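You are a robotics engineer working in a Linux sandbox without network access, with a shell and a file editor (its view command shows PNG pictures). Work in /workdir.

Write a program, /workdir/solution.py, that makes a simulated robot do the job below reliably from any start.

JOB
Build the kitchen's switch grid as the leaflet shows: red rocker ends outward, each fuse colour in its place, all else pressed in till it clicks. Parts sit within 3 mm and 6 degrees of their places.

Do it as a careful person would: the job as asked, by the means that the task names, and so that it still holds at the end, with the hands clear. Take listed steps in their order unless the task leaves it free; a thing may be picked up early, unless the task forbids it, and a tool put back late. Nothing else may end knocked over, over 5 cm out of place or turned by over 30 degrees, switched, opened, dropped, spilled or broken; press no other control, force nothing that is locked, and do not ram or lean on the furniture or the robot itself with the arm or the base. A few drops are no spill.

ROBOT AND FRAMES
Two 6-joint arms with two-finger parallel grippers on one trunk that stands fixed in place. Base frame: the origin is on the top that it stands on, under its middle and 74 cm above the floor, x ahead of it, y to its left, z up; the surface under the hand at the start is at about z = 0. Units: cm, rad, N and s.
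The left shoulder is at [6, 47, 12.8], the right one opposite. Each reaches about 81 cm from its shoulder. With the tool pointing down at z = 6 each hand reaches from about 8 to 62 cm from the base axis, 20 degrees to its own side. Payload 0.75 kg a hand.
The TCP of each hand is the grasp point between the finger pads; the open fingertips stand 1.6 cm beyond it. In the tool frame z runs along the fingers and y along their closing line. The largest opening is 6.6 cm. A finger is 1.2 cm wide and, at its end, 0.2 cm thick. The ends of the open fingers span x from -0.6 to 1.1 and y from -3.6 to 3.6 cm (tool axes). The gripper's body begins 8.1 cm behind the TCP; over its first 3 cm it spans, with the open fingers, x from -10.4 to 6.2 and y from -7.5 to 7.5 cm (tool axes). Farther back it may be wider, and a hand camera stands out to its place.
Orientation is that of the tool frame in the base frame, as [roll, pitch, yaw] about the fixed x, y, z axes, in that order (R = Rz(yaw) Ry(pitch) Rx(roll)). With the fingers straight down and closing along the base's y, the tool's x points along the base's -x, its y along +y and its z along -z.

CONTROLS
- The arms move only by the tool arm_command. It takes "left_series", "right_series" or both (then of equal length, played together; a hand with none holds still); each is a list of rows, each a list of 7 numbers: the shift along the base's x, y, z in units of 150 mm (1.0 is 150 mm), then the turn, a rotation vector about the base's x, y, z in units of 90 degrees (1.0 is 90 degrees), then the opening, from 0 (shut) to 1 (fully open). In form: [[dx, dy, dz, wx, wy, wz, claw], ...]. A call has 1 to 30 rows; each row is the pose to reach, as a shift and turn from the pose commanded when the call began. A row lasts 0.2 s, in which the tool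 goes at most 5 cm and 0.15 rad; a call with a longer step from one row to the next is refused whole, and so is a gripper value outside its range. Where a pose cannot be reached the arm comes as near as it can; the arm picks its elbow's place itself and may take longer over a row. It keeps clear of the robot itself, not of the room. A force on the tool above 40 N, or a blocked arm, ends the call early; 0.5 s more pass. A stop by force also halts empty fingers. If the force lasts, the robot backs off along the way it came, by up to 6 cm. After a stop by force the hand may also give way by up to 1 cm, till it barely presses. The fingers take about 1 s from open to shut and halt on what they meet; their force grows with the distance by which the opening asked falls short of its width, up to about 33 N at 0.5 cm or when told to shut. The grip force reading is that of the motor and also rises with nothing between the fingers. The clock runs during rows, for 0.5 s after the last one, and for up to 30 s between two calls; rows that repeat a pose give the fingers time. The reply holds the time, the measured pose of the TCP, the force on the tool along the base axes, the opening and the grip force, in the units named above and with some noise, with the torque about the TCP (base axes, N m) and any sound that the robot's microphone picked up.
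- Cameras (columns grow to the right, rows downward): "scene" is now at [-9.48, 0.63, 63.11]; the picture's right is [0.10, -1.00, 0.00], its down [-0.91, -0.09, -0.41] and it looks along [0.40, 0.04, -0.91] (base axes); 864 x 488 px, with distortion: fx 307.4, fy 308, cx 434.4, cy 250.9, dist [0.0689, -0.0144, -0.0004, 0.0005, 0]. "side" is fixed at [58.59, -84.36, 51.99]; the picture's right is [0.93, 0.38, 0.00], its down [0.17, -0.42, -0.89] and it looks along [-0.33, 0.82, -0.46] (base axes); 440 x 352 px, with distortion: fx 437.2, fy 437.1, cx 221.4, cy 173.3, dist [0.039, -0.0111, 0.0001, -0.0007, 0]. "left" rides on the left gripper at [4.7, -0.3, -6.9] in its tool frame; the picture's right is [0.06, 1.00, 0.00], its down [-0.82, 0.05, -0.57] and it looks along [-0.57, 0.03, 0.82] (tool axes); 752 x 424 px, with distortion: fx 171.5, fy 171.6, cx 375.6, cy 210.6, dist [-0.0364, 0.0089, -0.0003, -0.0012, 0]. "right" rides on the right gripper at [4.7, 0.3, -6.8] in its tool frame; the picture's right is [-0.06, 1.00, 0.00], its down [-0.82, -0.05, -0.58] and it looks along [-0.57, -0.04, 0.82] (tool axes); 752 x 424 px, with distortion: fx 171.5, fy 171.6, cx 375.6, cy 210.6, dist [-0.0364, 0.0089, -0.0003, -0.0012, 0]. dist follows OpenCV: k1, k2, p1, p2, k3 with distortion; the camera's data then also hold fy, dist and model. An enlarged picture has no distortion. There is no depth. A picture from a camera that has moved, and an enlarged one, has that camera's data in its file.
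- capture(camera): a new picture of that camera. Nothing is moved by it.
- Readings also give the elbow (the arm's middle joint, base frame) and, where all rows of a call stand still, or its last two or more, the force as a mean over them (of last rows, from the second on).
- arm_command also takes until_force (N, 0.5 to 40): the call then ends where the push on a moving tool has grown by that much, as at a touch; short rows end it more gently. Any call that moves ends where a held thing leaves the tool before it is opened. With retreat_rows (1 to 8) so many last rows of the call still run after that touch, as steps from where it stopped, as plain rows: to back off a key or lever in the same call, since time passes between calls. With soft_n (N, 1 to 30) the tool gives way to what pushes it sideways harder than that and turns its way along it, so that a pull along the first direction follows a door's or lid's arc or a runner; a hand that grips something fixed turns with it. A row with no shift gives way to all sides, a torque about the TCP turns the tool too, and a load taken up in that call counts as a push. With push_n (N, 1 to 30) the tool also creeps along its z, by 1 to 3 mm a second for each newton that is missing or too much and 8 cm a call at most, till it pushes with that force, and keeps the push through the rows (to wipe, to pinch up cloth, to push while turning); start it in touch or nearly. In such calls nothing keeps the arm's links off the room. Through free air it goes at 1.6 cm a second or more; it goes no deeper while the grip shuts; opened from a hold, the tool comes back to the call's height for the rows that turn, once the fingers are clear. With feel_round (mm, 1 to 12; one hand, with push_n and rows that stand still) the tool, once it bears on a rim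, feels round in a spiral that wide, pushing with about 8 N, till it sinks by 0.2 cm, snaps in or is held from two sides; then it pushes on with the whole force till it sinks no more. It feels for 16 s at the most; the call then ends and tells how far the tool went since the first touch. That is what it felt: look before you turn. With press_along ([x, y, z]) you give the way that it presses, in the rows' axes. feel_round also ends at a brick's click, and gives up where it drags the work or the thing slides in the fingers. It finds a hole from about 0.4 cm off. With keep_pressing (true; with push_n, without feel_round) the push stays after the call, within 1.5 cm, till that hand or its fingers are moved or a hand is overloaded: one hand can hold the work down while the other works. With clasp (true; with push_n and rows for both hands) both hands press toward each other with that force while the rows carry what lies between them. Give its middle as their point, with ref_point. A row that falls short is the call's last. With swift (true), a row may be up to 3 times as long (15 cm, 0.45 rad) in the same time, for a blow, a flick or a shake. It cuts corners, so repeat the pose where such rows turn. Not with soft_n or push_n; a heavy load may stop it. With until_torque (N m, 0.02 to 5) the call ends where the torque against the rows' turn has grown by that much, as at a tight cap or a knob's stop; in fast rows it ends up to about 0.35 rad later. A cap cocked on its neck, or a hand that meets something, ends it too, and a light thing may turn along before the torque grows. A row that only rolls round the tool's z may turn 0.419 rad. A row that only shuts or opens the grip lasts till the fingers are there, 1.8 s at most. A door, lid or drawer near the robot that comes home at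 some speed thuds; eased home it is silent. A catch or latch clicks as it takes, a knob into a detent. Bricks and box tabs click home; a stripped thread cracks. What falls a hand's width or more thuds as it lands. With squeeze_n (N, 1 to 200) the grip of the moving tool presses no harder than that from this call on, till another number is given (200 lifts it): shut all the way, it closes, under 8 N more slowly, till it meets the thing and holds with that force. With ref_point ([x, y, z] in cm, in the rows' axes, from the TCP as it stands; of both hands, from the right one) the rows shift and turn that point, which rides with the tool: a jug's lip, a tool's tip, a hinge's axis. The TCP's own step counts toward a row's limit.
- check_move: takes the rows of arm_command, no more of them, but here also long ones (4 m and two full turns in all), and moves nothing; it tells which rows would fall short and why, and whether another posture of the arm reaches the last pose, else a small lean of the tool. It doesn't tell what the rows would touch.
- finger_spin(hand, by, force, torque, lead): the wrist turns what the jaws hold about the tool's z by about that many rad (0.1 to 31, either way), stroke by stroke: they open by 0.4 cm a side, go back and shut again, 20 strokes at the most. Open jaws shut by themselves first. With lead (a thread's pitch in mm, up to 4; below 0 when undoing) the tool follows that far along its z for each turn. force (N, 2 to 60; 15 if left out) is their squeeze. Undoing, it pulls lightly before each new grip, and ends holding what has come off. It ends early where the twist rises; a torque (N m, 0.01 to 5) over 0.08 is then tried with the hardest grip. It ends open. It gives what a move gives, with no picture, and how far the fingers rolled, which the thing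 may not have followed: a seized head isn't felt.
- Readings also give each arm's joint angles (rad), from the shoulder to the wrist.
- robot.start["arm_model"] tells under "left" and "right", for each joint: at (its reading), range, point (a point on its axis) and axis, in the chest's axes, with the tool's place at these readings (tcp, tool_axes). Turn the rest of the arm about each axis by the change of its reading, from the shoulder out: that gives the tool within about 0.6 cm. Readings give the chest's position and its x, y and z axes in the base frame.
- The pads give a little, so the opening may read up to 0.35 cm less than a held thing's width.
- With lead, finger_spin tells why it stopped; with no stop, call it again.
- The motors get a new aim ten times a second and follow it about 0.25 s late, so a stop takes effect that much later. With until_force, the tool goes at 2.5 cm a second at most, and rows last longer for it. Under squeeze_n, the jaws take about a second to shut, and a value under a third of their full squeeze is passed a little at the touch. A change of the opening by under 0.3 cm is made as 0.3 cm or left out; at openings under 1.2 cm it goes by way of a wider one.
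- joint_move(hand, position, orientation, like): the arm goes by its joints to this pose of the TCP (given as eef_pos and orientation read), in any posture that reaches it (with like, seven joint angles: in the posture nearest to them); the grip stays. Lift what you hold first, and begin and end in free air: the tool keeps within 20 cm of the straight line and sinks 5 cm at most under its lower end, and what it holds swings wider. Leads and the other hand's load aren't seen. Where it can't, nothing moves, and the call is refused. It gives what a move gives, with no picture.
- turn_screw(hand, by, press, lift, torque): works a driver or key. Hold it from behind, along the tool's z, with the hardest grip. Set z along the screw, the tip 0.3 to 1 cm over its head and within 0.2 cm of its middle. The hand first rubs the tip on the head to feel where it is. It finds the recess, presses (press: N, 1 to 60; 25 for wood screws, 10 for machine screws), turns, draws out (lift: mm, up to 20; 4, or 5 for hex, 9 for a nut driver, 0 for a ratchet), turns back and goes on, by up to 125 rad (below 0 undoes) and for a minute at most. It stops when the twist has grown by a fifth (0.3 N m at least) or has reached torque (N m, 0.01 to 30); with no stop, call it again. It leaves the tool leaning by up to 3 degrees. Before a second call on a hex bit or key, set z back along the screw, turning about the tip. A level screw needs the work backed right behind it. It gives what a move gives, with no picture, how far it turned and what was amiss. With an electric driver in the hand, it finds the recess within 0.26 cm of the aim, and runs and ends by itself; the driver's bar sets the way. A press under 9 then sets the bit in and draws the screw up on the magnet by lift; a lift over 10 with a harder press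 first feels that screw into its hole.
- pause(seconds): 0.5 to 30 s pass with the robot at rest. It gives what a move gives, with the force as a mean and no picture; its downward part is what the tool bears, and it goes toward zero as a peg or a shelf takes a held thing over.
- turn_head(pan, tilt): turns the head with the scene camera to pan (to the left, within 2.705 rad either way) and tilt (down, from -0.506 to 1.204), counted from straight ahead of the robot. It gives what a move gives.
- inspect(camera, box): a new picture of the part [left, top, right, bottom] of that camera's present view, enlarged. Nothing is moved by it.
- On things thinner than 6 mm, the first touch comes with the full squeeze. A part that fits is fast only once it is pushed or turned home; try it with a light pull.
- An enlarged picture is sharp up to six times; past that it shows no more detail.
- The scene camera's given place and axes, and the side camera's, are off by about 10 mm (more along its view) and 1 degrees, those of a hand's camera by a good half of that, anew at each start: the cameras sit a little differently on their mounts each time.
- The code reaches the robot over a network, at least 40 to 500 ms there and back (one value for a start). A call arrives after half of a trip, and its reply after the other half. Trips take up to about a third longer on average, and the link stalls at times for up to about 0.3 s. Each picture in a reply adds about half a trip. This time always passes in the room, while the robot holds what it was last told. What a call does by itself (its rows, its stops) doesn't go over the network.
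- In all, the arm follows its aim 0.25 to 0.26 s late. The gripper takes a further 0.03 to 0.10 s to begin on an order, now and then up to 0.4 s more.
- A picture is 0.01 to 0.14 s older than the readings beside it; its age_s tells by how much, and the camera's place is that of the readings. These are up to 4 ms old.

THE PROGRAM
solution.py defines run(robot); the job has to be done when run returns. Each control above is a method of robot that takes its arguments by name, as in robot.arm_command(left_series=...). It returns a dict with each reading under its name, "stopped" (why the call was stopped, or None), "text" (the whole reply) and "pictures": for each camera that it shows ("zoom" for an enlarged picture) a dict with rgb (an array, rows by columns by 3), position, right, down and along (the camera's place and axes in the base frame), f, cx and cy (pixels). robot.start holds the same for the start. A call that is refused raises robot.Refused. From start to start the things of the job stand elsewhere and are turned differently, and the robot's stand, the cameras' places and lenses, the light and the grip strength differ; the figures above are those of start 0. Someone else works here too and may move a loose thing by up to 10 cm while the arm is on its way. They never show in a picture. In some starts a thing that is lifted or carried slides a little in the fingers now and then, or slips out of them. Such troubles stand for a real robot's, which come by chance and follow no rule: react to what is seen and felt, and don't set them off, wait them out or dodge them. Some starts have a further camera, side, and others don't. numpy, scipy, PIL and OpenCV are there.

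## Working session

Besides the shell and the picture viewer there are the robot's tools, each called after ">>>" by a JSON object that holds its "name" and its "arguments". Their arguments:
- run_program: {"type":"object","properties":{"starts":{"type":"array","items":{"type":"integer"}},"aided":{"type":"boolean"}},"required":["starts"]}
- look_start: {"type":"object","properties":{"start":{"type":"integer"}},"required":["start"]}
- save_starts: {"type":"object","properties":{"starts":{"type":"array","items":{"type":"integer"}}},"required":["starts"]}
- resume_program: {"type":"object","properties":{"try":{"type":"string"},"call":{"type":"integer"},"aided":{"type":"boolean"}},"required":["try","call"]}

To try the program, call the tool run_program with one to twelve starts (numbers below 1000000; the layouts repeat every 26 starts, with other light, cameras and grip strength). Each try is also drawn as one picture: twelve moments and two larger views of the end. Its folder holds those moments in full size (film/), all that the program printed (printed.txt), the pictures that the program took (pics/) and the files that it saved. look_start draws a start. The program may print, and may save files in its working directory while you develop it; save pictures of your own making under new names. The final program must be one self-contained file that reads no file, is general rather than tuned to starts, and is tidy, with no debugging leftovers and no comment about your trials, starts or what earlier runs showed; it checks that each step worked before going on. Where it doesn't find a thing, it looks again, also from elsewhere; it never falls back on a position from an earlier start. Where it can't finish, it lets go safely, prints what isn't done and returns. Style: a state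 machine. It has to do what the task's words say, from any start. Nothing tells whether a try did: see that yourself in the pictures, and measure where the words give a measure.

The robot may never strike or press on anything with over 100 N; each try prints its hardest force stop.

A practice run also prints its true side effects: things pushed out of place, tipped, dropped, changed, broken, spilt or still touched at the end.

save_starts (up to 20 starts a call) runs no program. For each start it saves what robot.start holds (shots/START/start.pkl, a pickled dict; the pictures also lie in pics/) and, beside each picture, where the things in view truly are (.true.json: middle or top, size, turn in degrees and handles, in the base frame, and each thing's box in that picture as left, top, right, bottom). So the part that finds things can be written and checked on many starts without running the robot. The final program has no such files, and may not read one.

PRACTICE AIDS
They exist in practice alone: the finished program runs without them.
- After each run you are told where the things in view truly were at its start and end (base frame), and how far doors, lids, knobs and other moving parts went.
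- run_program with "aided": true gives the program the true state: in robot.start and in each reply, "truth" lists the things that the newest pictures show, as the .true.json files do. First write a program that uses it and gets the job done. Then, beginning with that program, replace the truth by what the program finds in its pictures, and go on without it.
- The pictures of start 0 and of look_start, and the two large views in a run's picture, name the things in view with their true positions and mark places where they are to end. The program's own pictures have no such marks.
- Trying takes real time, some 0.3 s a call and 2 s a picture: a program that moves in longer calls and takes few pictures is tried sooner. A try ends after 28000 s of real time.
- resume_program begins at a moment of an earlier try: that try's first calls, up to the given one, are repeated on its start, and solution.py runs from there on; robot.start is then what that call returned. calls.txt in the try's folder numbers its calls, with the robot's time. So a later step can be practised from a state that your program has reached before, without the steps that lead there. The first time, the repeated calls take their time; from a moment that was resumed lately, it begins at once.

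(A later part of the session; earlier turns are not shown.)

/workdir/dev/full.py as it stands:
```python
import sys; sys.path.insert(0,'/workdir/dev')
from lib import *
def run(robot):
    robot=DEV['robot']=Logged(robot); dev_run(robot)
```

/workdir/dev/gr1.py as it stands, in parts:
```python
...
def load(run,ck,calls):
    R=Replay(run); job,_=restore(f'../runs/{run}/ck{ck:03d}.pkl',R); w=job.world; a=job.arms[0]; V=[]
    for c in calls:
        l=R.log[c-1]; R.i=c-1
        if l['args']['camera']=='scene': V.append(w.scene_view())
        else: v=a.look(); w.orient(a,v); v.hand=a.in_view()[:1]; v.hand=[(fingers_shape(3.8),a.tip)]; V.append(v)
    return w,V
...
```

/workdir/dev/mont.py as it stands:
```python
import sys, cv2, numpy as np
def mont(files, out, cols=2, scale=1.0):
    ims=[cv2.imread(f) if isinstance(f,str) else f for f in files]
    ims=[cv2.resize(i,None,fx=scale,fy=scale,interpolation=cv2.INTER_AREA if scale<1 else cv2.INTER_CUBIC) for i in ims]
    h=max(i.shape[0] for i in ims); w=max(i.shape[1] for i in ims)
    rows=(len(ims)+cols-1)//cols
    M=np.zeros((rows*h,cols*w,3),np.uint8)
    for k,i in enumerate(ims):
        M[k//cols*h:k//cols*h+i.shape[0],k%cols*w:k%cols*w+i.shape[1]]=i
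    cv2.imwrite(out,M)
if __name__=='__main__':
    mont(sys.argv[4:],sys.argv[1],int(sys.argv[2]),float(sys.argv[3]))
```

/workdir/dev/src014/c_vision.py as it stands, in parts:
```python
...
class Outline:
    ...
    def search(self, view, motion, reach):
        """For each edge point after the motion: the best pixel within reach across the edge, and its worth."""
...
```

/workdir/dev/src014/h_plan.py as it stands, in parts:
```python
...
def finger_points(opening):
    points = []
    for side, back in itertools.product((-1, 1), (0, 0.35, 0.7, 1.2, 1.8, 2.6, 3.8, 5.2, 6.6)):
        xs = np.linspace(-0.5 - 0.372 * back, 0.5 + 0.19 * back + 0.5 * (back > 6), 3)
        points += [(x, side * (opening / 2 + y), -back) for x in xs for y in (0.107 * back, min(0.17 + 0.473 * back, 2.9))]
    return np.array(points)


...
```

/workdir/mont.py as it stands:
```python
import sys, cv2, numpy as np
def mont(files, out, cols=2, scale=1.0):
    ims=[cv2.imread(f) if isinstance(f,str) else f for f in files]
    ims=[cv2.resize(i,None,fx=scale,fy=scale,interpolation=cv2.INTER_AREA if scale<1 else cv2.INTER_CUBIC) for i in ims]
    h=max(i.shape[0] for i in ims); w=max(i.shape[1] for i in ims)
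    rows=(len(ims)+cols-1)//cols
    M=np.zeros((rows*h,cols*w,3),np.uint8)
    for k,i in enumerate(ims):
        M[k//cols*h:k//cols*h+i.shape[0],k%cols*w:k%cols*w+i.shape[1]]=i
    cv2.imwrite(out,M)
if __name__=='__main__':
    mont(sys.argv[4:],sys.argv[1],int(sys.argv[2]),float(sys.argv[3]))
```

>>> {"name": "run_program", "arguments": {"starts": [0,1,2,3]}}

```text
start 0: the program ran to its end; ended at 29 s after 142 calls; force stops 0; side effects: none; picture: runs/015_start0/film.png
truly, at the start (base frame, cm): switch housing middle [25.8, -1.3, 3.4], turned 114.0 degrees; fuse carrier middle [42.9, -37.5, 3.0], turned 156.0 degrees; fuse carrier middle [47.6, -16.1, 3.0], turned 25.0 degrees; fuse carrier middle [24.6, -14.0, 0.9], turned -180.0 degrees; fuse carrier middle [16.3, -28.3, 0.6], turned -70.0 degrees; cable grommet middle [27.5, 26.1, 2.0], turned -87.0 degrees; cable grommet middle [18.9, 20.4, 1.3], turned -88.0 degrees; grid frame middle [39.3, 26.7, 2.5], turned -86.0 degrees; switch module middle [28.1, 36.1, 2.4], turned -21.0 degrees; fuse holder middle [27.5, -14.6, 1.8], turned 90.0 degrees; switch module middle [45.3, 13.8, 1.9], turned -98.0 degrees; fuse holder middle [29.4, -24.8, 3.0], turned -90.0 degrees; switch module middle [21.3, 36.9, 2.4], turned -25.0 degrees; fuse holder middle [27.4, -29.5, 2.4], turned -96.0 degrees; switch module middle [25.8, 20.2, 2.4], turned 5.0 degrees; fuse holder middle [29.7, -40.5, 1.8], turned -90.0 degrees
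truly, at the end (base frame, cm): switch housing middle [25.8, -1.3, 3.4], turned 114.0 degrees; fuse carrier middle [42.9, -37.5, 3.0], turned 156.0 degrees; fuse carrier middle [47.6, -16.1, 3.0], turned 25.0 degrees; fuse carrier middle [24.6, -14.0, 0.9], turned -180.0 degrees; fuse carrier middle [16.3, -28.3, 0.6], turned -70.0 degrees; cable grommet middle [27.5, 26.1, 2.0], turned -87.0 degrees; cable grommet middle [18.9, 20.4, 1.3], turned -88.0 degrees; grid frame middle [39.3, 26.7, 2.5], turned -86.0 degrees; switch module middle [28.1, 36.1, 2.4], turned -21.0 degrees; fuse holder middle [27.5, -14.6, 1.8], turned 90.0 degrees; switch module middle [45.3, 13.8, 1.9], turned -98.0 degrees; fuse holder middle [29.4, -24.8, 3.0], turned -90.0 degrees; switch module middle [21.3, 36.9, 2.4], turned -25.0 degrees; fuse holder middle [27.4, -29.5, 2.4], turned -96.0 degrees; switch module middle [25.8, 20.2, 2.4], turned 5.0 degrees; fuse holder middle [29.7, -40.5, 1.8], turned -90.0 degrees
left False [1 1 1 1 1 1 1 1 1 1 1 1 1 1 1 1 1 1 1 1 1 0 0 0 0 0 0 0 0] left hand would fall short: row 25, 26, 27, 28, 29, 30 (row 25: the arm would meet the robot's body; short by 0.7 cm and 0.0 rad; no clear posture reaches the last pose from here) 0.7263381481170654
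right False [1 1 1 1 1 1 1 1 1 1 1 1 1 1 1 1 1 1 1 1 1 1 1 1 1 1 1 1 1] right hand would fall short: row 20, 21, 22, 23, 24, 25, 26, 27, 28, 29, 30 (row 20: the arm would meet the robot's body; short by 0.5 cm and 0.0 rad; no clear posture reaches the last pose from here) 1.6930310726165771
left True [1 1 1 1 1 1 1 1 1 1 1 1 1 1 1 1 1 1 1 1 0 0 0 0 0 0 0 0 0] left hand would fall short: row 1, 2, 3, 4, 5, 6, 7, 8, 9, 10, 11, 12, 13, 14, 15, 16, 17, 18, 19, 20, 21, 22, 23, 24, 25, 26, 27, 28, 29, 30 (row 1: joint 6 at its end (1 is at the shoulder); short by 3.0 cm and 0.262 rad; no clear posture reaches the last pose from here) 2.6370413303375244
right False [1 1 1 1 1 1 1 1 1 1 1 1 1 1 1 1 1 1 1 1 1 1 1 1 1 1 1 1 1] right hand would fall short: row 22, 23, 24, 25, 26, 27, 28, 29, 30 (row 22: the arm would meet the robot's body; short by 0.9 cm and 0.0 rad; no clear posture reaches the last pose from here) 3.394009590148926
left False [1 1 1 1 1 1 1 1 1 1 1 1 1 1 1 1 1 1 1 1 1 1 1 1 1 1 1 1 1] left hand would fall short: row 21, 22, 23, 24, 25, 26, 27, 28, 29, 30 (row 21: the arm would meet the robot's body; short by 0.7 cm and 0.0 rad; no clear posture reaches the last pose from here) 4.706759691238403
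right False [1 1 1 1 1 1 1 1 1 1 1 1 1 1 1 1 1 1 1 1 1 1 1 1 1 1 1 1 1] every row is in reach 5.347093820571899

start 1: the program ran to its end; ended at 10 s after 142 calls; force stops 0; side effects: none; picture: runs/015_start1/film.png
truly, at the start (base frame, cm): switch housing middle [27.8, 8.1, 3.4], turned -1.0 degrees; fuse carrier middle [31.5, -33.0, 0.6], turned 123.0 degrees; fuse carrier middle [41.9, -6.6, 3.0], turned 115.0 degrees; fuse carrier middle [16.1, -25.8, 0.6], turned -94.0 degrees; fuse carrier middle [21.1, -5.0, 1.8], turned -179.0 degrees; cable grommet middle [38.9, 44.7, 2.0], turned -72.0 degrees; cable grommet middle [42.7, 19.0, 0.8], turned 140.0 degrees; grid frame middle [40.1, 34.5, 2.5], turned -90.0 degrees; switch module middle [24.1, 45.7, 2.4], turned -16.0 degrees; fuse holder middle [29.4, -9.4, 3.0], turned -90.0 degrees; switch module middle [35.2, 20.7, 1.2], turned -85.0 degrees; fuse holder middle [29.4, -14.8, 3.0], turned -90.0 degrees; switch module middle [26.4, 33.7, 2.4], turned 16.0 degrees; fuse holder middle [29.4, -20.2, 3.0], turned -90.0 degrees; switch module middle [19.3, 23.3, 2.0], turned 180.0 degrees; fuse holder middle [29.4, -25.6, 3.0], turned -90.0 degrees
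truly, at the end (base frame, cm): switch housing middle [27.8, 8.1, 3.4], turned -1.0 degrees; fuse carrier middle [31.5, -33.0, 0.6], turned 123.0 degrees; fuse carrier middle [41.9, -6.6, 3.0], turned 115.0 degrees; fuse carrier middle [16.1, -25.8, 0.6], turned -94.0 degrees; fuse carrier middle [21.1, -5.0, 1.8], turned -179.0 degrees; cable grommet middle [38.9, 44.7, 2.0], turned -72.0 degrees; cable grommet middle [42.7, 19.0, 0.8], turned 140.0 degrees; grid frame middle [40.1, 34.5, 2.5], turned -90.0 degrees; switch module middle [24.1, 45.7, 2.4], turned -16.0 degrees; fuse holder middle [29.4, -9.4, 3.0], turned -90.0 degrees; switch module middle [35.2, 20.7, 1.2], turned -85.0 degrees; fuse holder middle [29.4, -14.8, 3.0], turned -90.0 degrees; switch module middle [26.4, 33.7, 2.4], turned 16.0 degrees; fuse holder middle [29.4, -20.2, 3.0], turned -90.0 degrees; switch module middle [19.3, 23.3, 2.0], turned 180.0 degrees; fuse holder middle [29.4, -25.6, 3.0], turned -90.0 degrees
left False [1 1 1 1 1 1 1 1 1 1 1 1 1 1 1 1 1 1 1 1 1 1 1 1 1 1 1 1 1] left hand would fall short: row 27, 28, 29, 30 (row 27: the arm would meet the robot's body; short by 1.1 cm and 0.0 rad; no clear posture reaches the last pose from here) 0.6065304279327393
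right True [1 1 1 1 1 1 1 1 1 1 1 1 1 1 1 1 0 0 0 0 0 0 0 0 0 0 0 0 0] right hand would fall short: row 24, 25, 26, 27, 28, 29, 30 (row 24: the arm would meet the robot's body; short by 0.4 cm and 0.0 rad; no clear posture reaches the last pose from here) 1.288017749786377
left True [1 1 1 1 1 1 1 1 1 1 1 1 1 1 1 1 1 1 1 1 1 1 0 0 0 0 0 0 0] left hand would fall short: row 1, 2, 3, 4, 5, 6, 7, 8, 9, 10, 11, 12, 13, 14, 15, 16, 17, 18, 19, 20, 21, 22, 23, 24, 25, 26, 27, 28, 29, 30 (row 1: joint 6 at its end (1 is at the shoulder); short by 8.5 cm and 0.681 rad; another posture of the arm reaches the last pose) 1.858116626739502
right True [1 1 1 1 1 1 1 0 0 0 0 0 0 0 0 0 0 0 0 0 0 0 0 0 0 0 0 0 0] right hand would fall short: row 25, 26, 27, 28, 29, 30 (row 25: the arm would meet the robot's body; short by 0.6 cm and 0.0 rad; no clear posture reaches the last pose from here) 2.2972986698150635
left False [1 1 1 1 1 1 1 1 1 1 1 1 1 1 1 1 1 1 1 1 1 1 1 1 1 1 1 0 0] left hand would fall short: row 28, 29, 30 (row 28: the arm can't take that pose from this posture; short by 0.7 cm and 0.0 rad; no clear posture reaches the last pose from here; it does with the tool turned by [0.105, 0.244, 0.0] rad about the base axes) 2.7045493125915527
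right False [1 1 1 1 1 1 1 1 1 1 1 1 1 1 1 1 1 1 1 1 1 1 1 1 1 1 1 1 1] right hand would fall short: row 28, 29, 30 (row 28: the arm would meet the robot's body; short by 0.4 cm and 0.0 rad; no clear posture reaches the last pose from here) 3.094534397125244

start 2: the program ran to its end; ended at 67 s after 142 calls; force stops 0; side effects: none; picture: runs/015_start2/film.png
truly, at the start (base frame, cm): switch housing middle [26.0, -1.0, 3.4], turned 63.0 degrees; fuse carrier middle [23.3, -16.1, 3.0], turned 37.0 degrees; fuse carrier middle [15.6, -26.4, 0.6], turned 26.0 degrees; fuse carrier middle [21.1, -37.8, 3.0], turned -53.0 degrees; fuse carrier middle [26.1, -33.7, 3.0], turned -160.0 degrees; cable grommet middle [37.7, 35.5, 2.0], turned -151.0 degrees; cable grommet middle [28.8, 27.3, 2.0], turned 106.0 degrees; grid frame middle [40.5, 24.5, 2.5], turned -90.0 degrees; switch module middle [21.6, 15.2, 2.4], turned 58.0 degrees; fuse holder middle [35.3, -40.2, 2.0], turned -99.0 degrees; switch module middle [41.6, 11.3, 1.6], turned -94.0 degrees; fuse holder middle [29.4, -24.8, 3.0], turned -90.0 degrees; switch module middle [19.9, 34.7, 2.0], turned 173.0 degrees; fuse holder middle [34.4, -16.5, 2.4], turned 90.0 degrees; switch module middle [28.0, 37.5, 2.0], turned 100.0 degrees; fuse holder middle [28.7, -42.0, 1.8], turned -107.0 degrees
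truly, at the end (base frame, cm): switch housing middle [26.0, -1.0, 3.4], turned 63.0 degrees; fuse carrier middle [23.3, -16.1, 3.0], turned 37.0 degrees; fuse carrier middle [15.6, -26.4, 0.6], turned 26.0 degrees; fuse carrier middle [21.1, -37.8, 3.0], turned -53.0 degrees; fuse carrier middle [26.1, -33.7, 3.0], turned -160.0 degrees; cable grommet middle [37.7, 35.5, 2.0], turned -151.0 degrees; cable grommet middle [28.8, 27.3, 2.0], turned 106.0 degrees; grid frame middle [40.5, 24.5, 2.5], turned -90.0 degrees; switch module middle [21.6, 15.2, 2.4], turned 58.0 degrees; fuse holder middle [35.3, -40.2, 2.0], turned -99.0 degrees; switch module middle [41.6, 11.3, 1.6], turned -94.0 degrees; fuse holder middle [29.4, -24.8, 3.0], turned -90.0 degrees; switch module middle [19.9, 34.7, 2.0], turned 173.0 degrees; fuse holder middle [34.4, -16.5, 2.4], turned 90.0 degrees; switch module middle [28.0, 37.5, 2.0], turned 100.0 degrees; fuse holder middle [28.7, -42.0, 1.8], turned -107.0 degrees
left False [1 1 1 1 1 1 1 1 1 1 1 1 1 1 1 1 1 1 1 1 1 1 1 1 0 0 0 0 0] left hand would fall short: row 17, 18, 19, 20, 21, 22, 23, 24, 25, 26, 27, 28, 29, 30 (row 17: the arm would meet the robot's body; short by 0.6 cm and 0.0 rad; no clear posture reaches the last pose from here) 2.2384839057922363
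right True [1 1 1 1 1 1 1 1 1 1 1 1 1 1 1 1 1 1 1 1 1 1 1 1 1 1 1 1 1] right hand would fall short: row 30 (row 30: the arm would meet the robot's body; short by 0.9 cm and 0.0 rad; no clear posture reaches the last pose from here; it does with the tool turned by [-0.227, 0.087, 0.105] rad about the base axes) 3.9780662059783936
left False [1 1 1 1 1 1 1 1 1 1 1 1 1 1 1 1 1 1 1 1 1 1 1 1 1 1 1 1 1] left hand would fall short: row 24, 25, 26, 27, 28, 29, 30 (row 24: the arm would meet the robot's body; short by 0.5 cm and 0.0 rad; no clear posture reaches the last pose from here) 6.760176658630371
right False [1 1 1 1 1 1 1 1 1 1 1 1 1 1 1 1 1 1 1 1 1 1 1 1 1 1 1 1 1] right hand would fall short: row 21, 22, 23, 24, 25, 26, 27, 28, 29, 30 (row 21: the arm would meet the robot's body; short by 0.5 cm and 0.0 rad; no clear posture reaches the last pose from here) 8.893407344818115
left False [1 1 1 1 1 1 1 1 1 1 1 1 1 1 1 1 1 1 1 1 1 1 1 1 1 1 1 1 1] left hand would fall short: row 25, 26, 27, 28, 29, 30 (row 25: the arm would meet the robot's body; short by 1.1 cm and 0.0 rad; no clear posture reaches the last pose from here) 10.66800856590271
right True [1 1 1 1 1 1 1 1 1 1 1 1 1 1 1 1 1 1 1 1 1 1 0 0 0 0 0 0 0] right hand would fall short: row 27, 28, 29, 30 (row 27: the arm would meet the robot's body; short by 0.4 cm and 0.0 rad; no clear posture reaches the last pose from here) 12.129653453826904

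start 3: the program ran to its end; ended at 17 s after 142 calls; force stops 0; side effects: none; picture: runs/015_start3/film.png
truly, at the start (base frame, cm): switch housing middle [32.9, -1.5, 3.4], turned 179.0 degrees; fuse carrier middle [24.0, -16.6, 3.0], turned 69.0 degrees; fuse carrier middle [15.0, -25.8, 1.8], turned -50.0 degrees; fuse carrier middle [25.5, -22.1, 3.0], turned -150.0 degrees; fuse carrier middle [38.2, -13.8, 0.6], turned -126.0 degrees; cable grommet middle [37.4, 35.6, 2.0], turned -155.0 degrees; cable grommet middle [30.9, 36.2, 2.0], turned -153.0 degrees; grid frame middle [36.3, 25.0, 2.5], turned -90.0 degrees; switch module middle [17.3, 35.6, 2.4], turned 90.0 degrees; fuse holder middle [15.5, -15.1, 1.8], turned 117.0 degrees; switch module middle [30.5, 10.7, 2.0], turned -86.0 degrees; fuse holder middle [31.6, -16.1, 2.4], turned 176.0 degrees; switch module middle [19.7, 29.4, 2.4], turned 114.0 degrees; fuse holder middle [24.4, -30.2, 3.0], turned -90.0 degrees; switch module middle [22.7, 14.8, 2.4], turned -73.0 degrees; fuse holder middle [28.5, -40.8, 1.9], turned -102.0 degrees
truly, at the end (base frame, cm): switch housing middle [32.9, -1.5, 3.4], turned 179.0 degrees; fuse carrier middle [24.0, -16.6, 3.0], turned 69.0 degrees; fuse carrier middle [15.0, -25.8, 1.8], turned -50.0 degrees; fuse carrier middle [25.5, -22.1, 3.0], turned -150.0 degrees; fuse carrier middle [38.2, -13.8, 0.6], turned -126.0 degrees; cable grommet middle [37.4, 35.6, 2.0], turned -155.0 degrees; cable grommet middle [30.9, 36.2, 2.0], turned -153.0 degrees; grid frame middle [36.3, 25.0, 2.5], turned -90.0 degrees; switch module middle [17.3, 35.6, 2.4], turned 90.0 degrees; fuse holder middle [15.5, -15.1, 1.8], turned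 117.0 degrees; switch module middle [30.5, 10.7, 2.0], turned -86.0 degrees; fuse holder middle [31.6, -16.1, 2.4], turned 176.0 degrees; switch module middle [19.7, 29.4, 2.4], turned 114.0 degrees; fuse holder middle [24.4, -30.2, 3.0], turned -90.0 degrees; switch module middle [22.7, 14.8, 2.4], turned -73.0 degrees; fuse holder middle [28.5, -40.8, 1.9], turned -102.0 degrees
left False [1 1 1 1 1 1 1 1 1 1 1 1 1 1 1 1 1 1 1 1 1 1 1 1 1 1 1 1 1] left hand would fall short: row 27, 28, 29, 30 (row 27: the arm would meet the robot's body; short by 0.9 cm and 0.0 rad; no clear posture reaches the last pose from here) 0.7617039680480957
right True [1 1 1 1 1 1 1 1 1 1 1 1 1 1 1 1 1 1 1 1 1 0 0 0 0 0 0 0 0] right hand would fall short: row 1, 2, 3, 4, 5, 6, 7, 8, 9, 10, 11, 12, 13, 14, 15, 16, 17, 18, 19, 20, 21, 22, 23, 24, 25, 26, 27, 28, 29, 30 (row 1: joint 6 at its end (1 is at the shoulder); short by 6.6 cm and 0.785 rad; no clear posture reaches the last pose from here) 1.8389630317687988
left False [1 1 1 1 1 1 1 1 1 1 1 1 1 1 1 1 1 1 1 1 1 1 1 1 1 1 1 1 1] every row is in reach 2.398284673690796
right False [1 1 1 1 1 1 1 1 1 1 1 1 1 1 1 1 1 1 1 1 1 1 1 1 1 1 1 0 0] right hand would fall short: row 1, 2, 3, 4, 5, 6, 7, 8, 9, 10, 11, 12, 13, 14, 15, 16, 17, 18, 19, 20, 21, 22, 23, 24, 25, 26, 27, 28, 29, 30 (row 1: joint 6 at its end (1 is at the shoulder); short by 14.6 cm and 0.681 rad; no clear posture reaches the last pose from here) 3.3782339096069336
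left False [1 1 1 1 1 1 1 1 1 1 1 1 1 1 1 1 1 1 1 1 1 1 1 1 1 1 1 1 1] left hand would fall short: row 20, 21, 22, 23, 24, 25, 26, 27, 28, 29, 30 (row 20: the arm would meet the robot's body; short by 0.4 cm and 0.0 rad; no clear posture reaches the last pose from here) 4.062295913696289
right False [1 1 1 1 1 1 1 1 1 1 1 1 1 1 1 1 1 1 1 1 1 1 1 0 0 0 0 0 0] right hand would fall short: row 26, 27, 28, 29, 30 (row 26: joint 5 at its end (1 is at the shoulder); short by 0.7 cm and 0.0 rad; no clear posture reaches the last pose from here; it does with the tool turned by [0.157, 0.506, 0.0] rad about the base axes) 5.142164707183838
```

```bash
cd /workdir; cp dev/full.py solution.py; cat > dev/r1.py <<'EOF'
from lib import *
import re
D=[o for n in range(4) for o in pickle.load(open(f'/workdir/runs/015_start{n}/reach.pkl','rb'))]
S=[]  # (tip, shoulder, label, mast)
C=collections.Counter()
for o in D:
    m=re.search(r'\(row (\d+): ([^;]*);',o['text'])
    k=int(m[1])-2 if m else 29; why=m[2] if m else 'free'; C[why,k<0]+=1
    if k<0: continue
    for j in range(min(k+1,29)):
        if o['ok'][j] and (j<k or 'body' in why): S.append((o['tips'][j],o['shoulder'],j==k,o['mast'],k-j if 'body' in why else 99))
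print(C)
pickle.dump(S,open('/tmp/reach.pkl','wb'))
T=np.array([s[0] for s in S]); SH=np.array([s[1] for s in S]); Y=np.array([s[2] for s in S]); M=np.array([s[3] for s in S]); K=np.array([s[4] for s in S])
print(len(S),Y.sum(),(Y&M).sum())
pts=np.vstack([BODY,[(0,0,0),(0,3.4,-1),(0,-3.4,-1)]])
P=pts@T[:,:3,:3].transpose(0,2,1)+T[:,None,:3,3]
rb=np.linalg.norm(P[...,:2]-SH[:,None,:2],axis=-1); rm=np.linalg.norm(P[...,:2]-(1,0),axis=-1)
for name,sel,r in (('base',Y&~M,rb),('mast',Y&M,rm)):
    print(name)
    for i in np.flatnonzero(sel)[np.argsort(r[sel].min(1))][::max(1,sel.sum()//45)]:
        j=r[i].argmin(); print('  r %.1f pt %s z %.1f  tipz %.1f slant %d'%(r[i,j],pts[j].round(1),P[i,j,2],T[i,2,3],np.degrees(np.arccos(-T[i,2,2]))), (P[i,j,:2]-(SH[i,:2] if name=='base' else 0)).round(1))
EOF
cd dev; OMP_NUM_THREADS=1 python r1.py
```

```text
Counter({("the arm would meet the robot's body", False): 418, ('joint 6 at its end (1 is at the shoulder)', True): 58, ('free', False): 54, ('joint 5 at its end (1 is at the shoulder)', True): 6, ('joint 6 at its end (1 is at the shoulder)', False): 6, ('joint 5 at its end (1 is at the shoulder)', False): 5, ("the arm can't take that pose from this posture", False): 3, ("the arm can't take that pose from this posture", True): 2, ('joint 1 at its end (1 is at the shoulder)', False): 2, ("the arm would meet the robot's body", True): 1, ('the arm is stretched', True): 1, ('joint 4, 6 at its end (1 is at the shoulder)', False): 1, ('joint 4 at its end (1 is at the shoulder)', False): 1, ('joint 5, 6 at its end (1 is at the shoulder)', True): 1, ('joint 4 at its end (1 is at the shoulder)', True): 1})
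10152 329 30
base
  r 0.3 pt [-2.5 -7.7 -9.2] z 22.1  tipz 14.2 slant 18 [-0.3  0.1]
  r 1.0 pt [ -2.5   7.7 -12.5] z 24.9  tipz 15.6 slant 31 [-0.5 -0.8]
  r 1.8 pt [ 2.5  7.7 -9.2] z 20.5  tipz 11.0 slant 6 [0.1 1.8]
  r 2.6 pt [ 2.5  7.7 -9.2] z 19.7  tipz 10.3 slant 22 [ 1.8 -1.8]
  r 3.3 pt [ 2.5 -7.7 -9.2] z 14.4  tipz 9.3 slant 41 [ 0.8 -3.2]
  r 3.9 pt [-11.6   2.4 -14.5] z 15.8  tipz 4.0 slant 11 [2.8 2.7]
  r 4.7 pt [  2.5  -7.7 -12.5] z 15.7  tipz 12.2 slant 62 [3.8 2.6]
  r 5.1 pt [  4.   -3.5 -22. ] z 23.1  tipz 2.9 slant 15 [ 3.9 -3.3]
  r 5.5 pt [ 6.  -1.  -9.8] z 14.3  tipz 4.2 slant 3 [ 1.2 -5.4]
  r 6.1 pt [  4.    3.5 -22. ] z 24.5  tipz 3.4 slant 9 [ 5.4 -2.8]
  r 6.3 pt [ 2.5 -7.7 -9.2] z 16.1  tipz 8.0 slant 17 [ 1.1 -6.2]
  r 6.6 pt [ 6.   1.  -9.8] z 13.4  tipz 2.8 slant 9 [ 6.5 -1.3]
  r 6.9 pt [ -4.   -3.5 -22. ] z 11.5  tipz 2.1 slant 54 [6.9 0.1]
  r 7.2 pt [  2.5   7.7 -12.5] z 18.5  tipz 5.9 slant 3 [7.1 1.6]
  r 7.3 pt [-11.6  -2.4 -14.5] z 18.9  tipz 2.3 slant 12 [ 4.4 -5.8]
  r 7.5 pt [ 6.  -1.  -9.8] z 11.7  tipz 1.6 slant 3 [ 7.4 -0.9]
  r 7.7 pt [-11.6  -2.4 -14.5] z 19.3  tipz 4.2 slant 2 [7.1 3. ]
  r 7.9 pt [ -2.5  -7.7 -12.5] z 11.7  tipz 2.3 slant 30 [ 7.9 -0.2]
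  r 8.0 pt [ 2.5 -7.7 -9.2] z 12.9  tipz 3.7 slant 0 [ 7.2 -3.5]
  r 8.0 pt [ -4.   -3.5 -22. ] z 13.0  tipz 4.5 slant 57 [ 6.8 -4.2]
  r 8.0 pt [-10.7   2.4 -10.6] z 13.3  tipz 3.7 slant 5 [6.4 4.9]
  r 8.1 pt [-2.5  7.7 -9.2] z 14.1  tipz 4.7 slant 4 [6.5 4.9]
  r 8.2 pt [ 2.5 -7.7 -9.2] z 10.8  tipz 1.3 slant 8 [8.2 0.6]
  r 8.4 pt [ -2.5   7.7 -12.5] z 17.7  tipz 4.9 slant 9 [ 7.9 -2.8]
  r 8.5 pt [ -4.    3.5 -22. ] z 11.8  tipz 1.6 slant 52 [7.6 3.9]
  r 8.6 pt [ -4.    3.5 -22. ] z 15.6  tipz 4.4 slant 49 [ 6.  -6.2]
  r 8.7 pt [ 2.5  7.7 -9.2] z 12.8  tipz 4.3 slant 42 [ 8.7 -0.6]
  r 8.8 pt [ 6.  -1.  -9.8] z 13.9  tipz 2.8 slant 16 [ 8.8 -0.1]
  r 8.9 pt [ 2.5 -7.7 -9.2] z 12.8  tipz 3.3 slant 11 [ 8.8 -1.4]
  r 9.1 pt [ -2.5   7.7 -12.5] z 11.5  tipz 3.2 slant 37 [7.5 5. ]
  r 9.2 pt [-2.5 -7.7 -9.2] z 12.0  tipz 4.5 slant 53 [ 8.9 -2.3]
  r 9.3 pt [ 2.5 -7.7 -9.2] z 12.3  tipz 3.8 slant 41 [ 9.  -2.1]
  r 9.3 pt [  2.5   7.7 -12.5] z 10.1  tipz 1.5 slant 36 [-2.8 -8.9]
  r 9.4 pt [ -2.5  -7.7 -12.5] z 12.1  tipz 0.7 slant 15 [7.1 6.2]
  r 9.5 pt [  4.    3.5 -22. ] z 9.8  tipz 2.6 slant 60 [ 0.2 -9.5]
  r 9.7 pt [ -2.5  -7.7 -12.5] z 9.4  tipz 2.2 slant 44 [ 9.5 -1.8]
  r 9.8 pt [ -2.5   7.7 -12.5] z 15.0  tipz 3.2 slant 33 [ 7.6 -6.2]
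  r 9.9 pt [ -2.5   7.7 -12.5] z 13.1  tipz 1.0 slant 30 [ 5.5 -8.2]
  r 10.0 pt [ 6.  -1.  -9.8] z 15.8  tipz 4.7 slant 15 [ 8.9 -4.5]
  r 10.1 pt [ 2.5  7.7 -9.2] z 10.5  tipz 2.3 slant 46 [7.  7.3]
  r 10.1 pt [ 6.   1.  -9.8] z 15.6  tipz 4.1 slant 27 [9.9 2.2]
  r 10.3 pt [-11.6  -2.4 -14.5] z 7.6  tipz 0.6 slant 29 [8.  6.5]
  r 10.4 pt [ 6.   1.  -9.8] z 15.9  tipz 4.5 slant 24 [ 6.  -8.5]
  r 10.5 pt [ 0.   3.4 -1. ] z 4.4  tipz 3.7 slant 44 [ 4.4 -9.6]
  r 10.8 pt [ 2.5 -7.7 -9.2] z 6.8  tipz 0.6 slant 34 [8.9 6. ]
  r 11.0 pt [-2.5  7.7 -9.2] z 8.9  tipz 2.0 slant 58 [10.6 -2.8]
  r 11.1 pt [-2.5  7.7 -9.2] z 8.9  tipz 0.8 slant 47 [ 8.4 -7.3]
  r 11.4 pt [ 0.   3.4 -1. ] z 2.4  tipz 1.6 slant 27 [9.2 6.7]
  r 11.9 pt [ 0.   3.4 -1. ] z 4.4  tipz 3.8 slant 50 [ 7.8 -9. ]
  r 12.4 pt [ 0.   3.4 -1. ] z 3.9  tipz 3.3 slant 54 [10.6 -6.4]
mast
  r 0.5 pt [-10.7  -2.4 -10.6] z 24.7  tipz 9.8 slant 36 [ 1.5 -0.1]
  r 1.0 pt [-10.7  -2.4 -10.6] z 18.7  tipz 4.4 slant 26 [ 1.7 -0.7]
  r 1.2 pt [ -2.5   7.7 -12.5] z 22.9  tipz 11.6 slant 38 [-0.1 -0.5]
  r 1.3 pt [-10.7   0.  -10.6] z 23.9  tipz 9.0 slant 36 [ 2.2 -0.4]
  r 1.8 pt [ 0.   3.4 -1. ] z 13.9  tipz 13.0 slant 31 [ 2.1 -1.4]
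  r 2.3 pt [ 2.5 -7.7 -9.2] z 8.8  tipz 1.4 slant 54 [ 3.1 -1.1]
  r 2.4 pt [-10.7  -2.4 -10.6] z 21.2  tipz 6.2 slant 39 [ 2.9 -1.4]
  r 3.0 pt [-2.5  7.7 -9.2] z 8.5  tipz 4.0 slant 46 [0.3 2.9]
  r 3.0 pt [-10.7  -2.4 -10.6] z 18.0  tipz 3.3 slant 32 [ 0.4 -2.9]
  r 3.3 pt [ 6.   1.  -9.8] z 15.9  tipz 4.7 slant 20 [ 1.3 -3.3]
  r 3.4 pt [0. 0. 0.] z 2.3  tipz 2.3 slant 34 [2.7 2.9]
  r 3.5 pt [ 0.  -3.4 -1. ] z 8.8  tipz 8.1 slant 45 [ 2.2 -3.3]
  r 3.8 pt [-11.6  -2.4 -14.5] z 21.5  tipz 3.3 slant 26 [ 4.7 -0.5]
  r 4.0 pt [ 0.  -3.4 -1. ] z 5.5  tipz 4.7 slant 30 [5. 0.]
  r 4.0 pt [0. 0. 0.] z 0.7  tipz 0.7 slant 36 [4.8 1.3]
  r 4.1 pt [ 0.  -3.4 -1. ] z 1.5  tipz 1.0 slant 55 [5.  0.7]
  r 4.3 pt [-2.5  7.7 -9.2] z 13.5  tipz 4.8 slant 38 [-2.9 -1.8]
  r 4.4 pt [ 0.   3.4 -1. ] z 2.2  tipz 1.7 slant 62 [ 3.2 -3.8]
  r 4.4 pt [-10.7   2.4 -10.6] z 17.3  tipz 2.3 slant 45 [ 3.9 -3.3]
  r 4.4 pt [ 0.   3.4 -1. ] z 1.9  tipz 1.4 slant 59 [ 3.4 -3.7]
  r 4.5 pt [ 0.  -3.4 -1. ] z 5.2  tipz 4.7 slant 59 [ 4.9 -2.2]
  r 4.5 pt [ 0.   3.4 -1. ] z 5.5  tipz 4.6 slant 28 [ 4.6 -2.8]
  r 4.6 pt [ 0.  -3.4 -1. ] z 2.9  tipz 2.3 slant 52 [4.  3.5]
  r 4.7 pt [ 0.  -3.4 -1. ] z 5.1  tipz 4.2 slant 26 [ 5.4 -1.6]
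  r 4.8 pt [ 6.   1.  -9.8] z 16.1  tipz 4.6 slant 31 [4.5 3.2]
  r 4.8 pt [ 0.   3.4 -1. ] z 4.6  tipz 3.8 slant 39 [3.8 3.9]
  r 5.2 pt [ 0.  -3.4 -1. ] z 3.7  tipz 2.9 slant 33 [6.2 0.7]
  r 22.0 pt [  2.5  -7.7 -12.5] z 9.9  tipz 4.5 slant 53 [-0.5 21.9]
  r 27.2 pt [-10.7   2.4 -10.6] z 15.2  tipz 0.6 slant 30 [10.2 25.6]
  r 27.9 pt [-10.7  -2.4 -10.6] z 16.3  tipz 1.6 slant 33 [ 9.6 26.5]
```

```bash
cd /workdir/dev; cat > r2.py <<'EOF'
from lib import *
S=pickle.load(open('/tmp/reach.pkl','rb'))
T=np.array([s[0] for s in S]); SH=np.array([s[1] for s in S]); Y=np.array([s[2] for s in S]); M=np.array([s[3] for s in S]); K=np.array([s[4] for s in S])
P=BODY@T[:,:3,:3].transpose(0,2,1)+T[:,None,:3,3]
rb=np.linalg.norm(P[...,:2]-SH[:,None,:2],axis=-1)
fp=finger_points(6.6); F=fp@T[:,:3,:3].transpose(0,2,1)+T[:,None,:3,3]; rf=np.linalg.norm(F[...,:2]-SH[:,None,:2],axis=-1)
fing=((rf<10.6)&(F[...,2]<3.1)).any(1)
sel=~M
for top in (16,18,20,22,26):
  for R in (8.5,9.5,10,10.5,11,11.5):
    bad=((rb<R)&(P[...,2]<top)).any(1)|fing|((rb<12)&(P[...,2]<3.9)).any(1)
    print(top,R,'blocked but allowed',(Y&sel&~bad).sum(),'of',(Y&sel).sum(),'free but barred per sweep %.2f'%((~Y&sel&bad).sum()/(Y&sel).sum()))
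bad=((rb<11)&(P[...,2]<20)).any(1)|fing
for i in np.flatnonzero(Y&sel&~bad):
    j=rb[i].argmin(); k=rf[i].argmin(); print('  r %.1f pt %s z %.1f  tipz %.1f slant %d'%(rb[i,j],BODY[j].round(1),P[i,j,2],T[i,2,3],np.degrees(np.arccos(-T[i,2,2]))),'finger r %.1f z %.1f'%(rf[i,k],F[i,k,2]),'tip r %.1f'%np.linalg.norm(T[i,:2,3]-SH[i,:2]), (T[i,:2,3]-SH[i,:2]).round(0))
EOF
OMP_NUM_THREADS=1 python r2.py; cat p3.sh p3.py
```

```text
16 8.5 blocked but allowed 164 of 299 free but barred per sweep 0.59
16 9.5 blocked but allowed 116 of 299 free but barred per sweep 1.01
16 10 blocked but allowed 94 of 299 free but barred per sweep 1.29
16 10.5 blocked but allowed 65 of 299 free but barred per sweep 1.63
16 11 blocked but allowed 54 of 299 free but barred per sweep 2.01
16 11.5 blocked but allowed 46 of 299 free but barred per sweep 2.45
18 8.5 blocked but allowed 152 of 299 free but barred per sweep 0.89
18 9.5 blocked but allowed 101 of 299 free but barred per sweep 1.39
18 10 blocked but allowed 78 of 299 free but barred per sweep 1.70
18 10.5 blocked but allowed 50 of 299 free but barred per sweep 2.08
18 11 blocked but allowed 40 of 299 free but barred per sweep 2.49
18 11.5 blocked but allowed 30 of 299 free but barred per sweep 2.97
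20 8.5 blocked but allowed 144 of 299 free but barred per sweep 1.11
20 9.5 blocked but allowed 93 of 299 free but barred per sweep 1.64
20 10 blocked but allowed 68 of 299 free but barred per sweep 1.96
20 10.5 blocked but allowed 40 of 299 free but barred per sweep 2.37
20 11 blocked but allowed 31 of 299 free but barred per sweep 2.81
20 11.5 blocked but allowed 22 of 299 free but barred per sweep 3.29
22 8.5 blocked but allowed 137 of 299 free but barred per sweep 1.35
22 9.5 blocked but allowed 88 of 299 free but barred per sweep 1.93
22 10 blocked but allowed 63 of 299 free but barred per sweep 2.28
22 10.5 blocked but allowed 36 of 299 free but barred per sweep 2.73
22 11 blocked but allowed 27 of 299 free but barred per sweep 3.20
22 11.5 blocked but allowed 18 of 299 free but barred per sweep 3.71
26 8.5 blocked but allowed 136 of 299 free but barred per sweep 2.22
26 9.5 blocked but allowed 86 of 299 free but barred per sweep 2.89
26 10 blocked but allowed 63 of 299 free but barred per sweep 3.26
26 10.5 blocked but allowed 36 of 299 free but barred per sweep 3.76
26 11 blocked but allowed 27 of 299 free but barred per sweep 4.25
26 11.5 blocked but allowed 18 of 299 free but barred per sweep 4.81
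  r 11.7 pt [-10.7  -2.4 -10.6] z 21.5  tipz 6.5 slant 42 finger r 11.2 z 7.2 tip r 14.0 [13. -6.]
  r 12.2 pt [ 2.5  7.7 -9.2] z 10.4  tipz 3.4 slant 58 finger r 10.5 z 5.1 tip r 14.0 [12. -7.]
  r 0.5 pt [ 2.5  7.7 -9.2] z 25.7  tipz 16.9 slant 38 finger r 2.1 z 21.9 tip r 9.0 [ 5. -7.]
  r 11.1 pt [ 2.5  7.7 -9.2] z 11.1  tipz 1.8 slant 26 finger r 11.4 z 8.7 tip r 16.0 [16.  4.]
  r 0.3 pt [-2.5 -7.7 -9.2] z 22.1  tipz 14.2 slant 18 finger r 1.2 z 19.5 tip r 9.0 [9. 1.]
  r 11.5 pt [ 6.  -1.  -9.8] z 14.6  tipz 3.1 slant 35 finger r 9.8 z 3.4 tip r 11.0 [  4. -10.]
  r 15.8 pt [ 2.5  7.7 -9.2] z 11.4  tipz 4.5 slant 58 finger r 10.6 z 4.9 tip r 13.0 [  2. -13.]
  r 11.2 pt [ 2.5 -7.7 -9.2] z 9.1  tipz 1.7 slant 53 finger r 10.7 z 6.0 tip r 15.0 [11. 10.]
  r 14.8 pt [ 4.9  1.  -8.5] z 12.8  tipz 3.5 slant 49 finger r 11.0 z 3.9 tip r 12.0 [11.  5.]
  r 36.9 pt [ 2.5 -7.7 -9.2] z 9.8  tipz 2.3 slant 54 finger r 33.6 z 2.7 tip r 36.0 [-1. 36.]
  r 8.0 pt [-10.7   2.4 -10.6] z 20.9  tipz 6.6 slant 26 finger r 10.1 z 12.4 tip r 13.0 [12.  5.]
  r 29.8 pt [-2.5 -7.7 -9.2] z 10.5  tipz 3.0 slant 53 finger r 30.6 z 9.3 tip r 36.0 [ 3. 36.]
  r 11.3 pt [ 2.5 -7.7 -9.2] z 12.9  tipz 4.6 slant 44 finger r 9.0 z 4.9 tip r 12.0 [ 1. 12.]
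  r 13.9 pt [ 2.5  7.7 -9.2] z 11.5  tipz 3.8 slant 50 finger r 11.1 z 4.2 tip r 14.0 [  7. -12.]
  r 16.9 pt [ 4.9 -1.  -8.5] z 12.6  tipz 4.1 slant 60 finger r 11.1 z 4.6 tip r 13.0 [13. -3.]
  r 12.0 pt [-2.5 -7.7 -9.2] z 9.5  tipz 1.7 slant 50 finger r 10.9 z 6.9 tip r 15.0 [  7. -13.]
  r 13.5 pt [-2.5 -7.7 -9.2] z 11.2  tipz 4.7 slant 62 finger r 10.7 z 6.1 tip r 14.0 [13. -5.]
  r 1.0 pt [-4.2  2.4 -9.8] z 22.1  tipz 14.9 slant 24 finger r 3.9 z 19.7 tip r 9.0 [9. 1.]
  r 31.3 pt [-2.5 -7.7 -9.2] z 11.4  tipz 4.3 slant 57 finger r 31.4 z 9.2 tip r 36.0 [ 3. 36.]
  r 30.0 pt [-2.5 -7.7 -9.2] z 10.4  tipz 0.9 slant 18 finger r 30.4 z 8.1 tip r 36.0 [-7. 35.]
  r 13.8 pt [ 2.5 -7.7 -9.2] z 9.0  tipz 1.0 slant 47 finger r 11.1 z 1.3 tip r 14.0 [13. -5.]
  r 15.4 pt [ 2.5  7.7 -9.2] z 10.7  tipz 3.3 slant 54 finger r 11.3 z 3.7 tip r 14.0 [12. -7.]
  r 12.5 pt [ 2.5 -7.7 -9.2] z 16.3  tipz 8.4 slant 48 finger r 10.8 z 9.4 tip r 14.0 [12. -8.]
  r 12.9 pt [ 4.9  1.  -8.5] z 13.2  tipz 3.7 slant 44 finger r 9.5 z 4.0 tip r 11.0 [  1. -11.]
  r 11.3 pt [-10.7  -2.4 -10.6] z 17.3  tipz 2.3 slant 40 finger r 11.1 z 4.4 tip r 14.0 [14.  1.]
  r 11.4 pt [ 2.5 -7.7 -9.2] z 13.6  tipz 4.6 slant 34 finger r 9.4 z 4.8 tip r 12.0 [  5. -11.]
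  r 11.1 pt [ 6.   1.  -9.8] z 14.0  tipz 2.5 slant 31 finger r 11.1 z 2.8 tip r 11.0 [10.  4.]
  r 11.1 pt [-2.5  7.7 -9.2] z 8.9  tipz 0.8 slant 47 finger r 12.5 z 7.5 tip r 19.0 [18. -7.]
  r 12.5 pt [ 2.5 -7.7 -9.2] z 12.6  tipz 4.1 slant 42 finger r 10.9 z 4.8 tip r 14.0 [ 6. 13.]
  r 11.0 pt [ -2.5   7.7 -12.5] z 10.8  tipz 0.8 slant 49 finger r 12.5 z 3.4 tip r 20.0 [20. -2.]
  r 15.7 pt [ 2.5  7.7 -9.2] z 10.6  tipz 3.3 slant 54 finger r 11.4 z 3.7 tip r 14.0 [ 10. -10.]
export OMP_NUM_THREADS=1; cd /workdir/dev
python p3.py $(seq 0 12) > /tmp/a.log 2>&1 & python p3.py $(seq 13 25) > /tmp/b.log 2>&1; wait; cat /tmp/a.log /tmp/b.log
# dry run of the planner over whole layouts
from lib import *
cv2.setNumThreads(1); V='-v' in sys.argv
for n in [int(a) for a in sys.argv[1:] if a!='-v']:
    job,vs,tr=cached(n); w=job.world; w.loose,_=pickle.load(open(f'cache/loose{n:02d}.pkl','rb')); t0=time.process_time(); picks=0; notes=[]
    while job.open_seats() and picks<36:
        seats=job.open_seats()
        parts=[p for p in [*w.loose,*w.large.values()] if any(p.kind==s.kind for s in seats)]
        for daring in (0,0.5,1.0):
            plans=[Planner(w,job.arms,p,[s for s in seats if s.kind==p.kind],daring).best() for p in parts]
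            plan=min(filter(None,plans),key=lambda p:p.cost,default=None)
            if plan: break
        if not plan:
            notes.append('STUCK '+str([(p.kind,p.middle.round(1).tolist(),int(np.degrees(lean(p.T)))) for p in parts]))
            for s in seats: s.filled=True
            for p in parts: w.remove(p)
            continue
        picks+=1
        if V: dev_plan(plan)
        if daring or plan.cost>9.5: notes.append('%s %s tilt %d daring %.1f cost %.1f'%(plan.part.kind,plan.part.middle.round(0),np.degrees(lean(plan.part.T)),daring,plan.cost))
        w.remove(plan.part)
        if plan.seat: plan.seat.filled=True
        else: w.add(Thing(plan.part.kind,plan.goal))
    print(n,'housing',w.housing.T[:2,3].round(0),int(np.degrees(heading(w.housing.T))),'picks',picks,'%.0fs'%(time.process_time()-t0),*notes,sep=' | ',flush=True)
```

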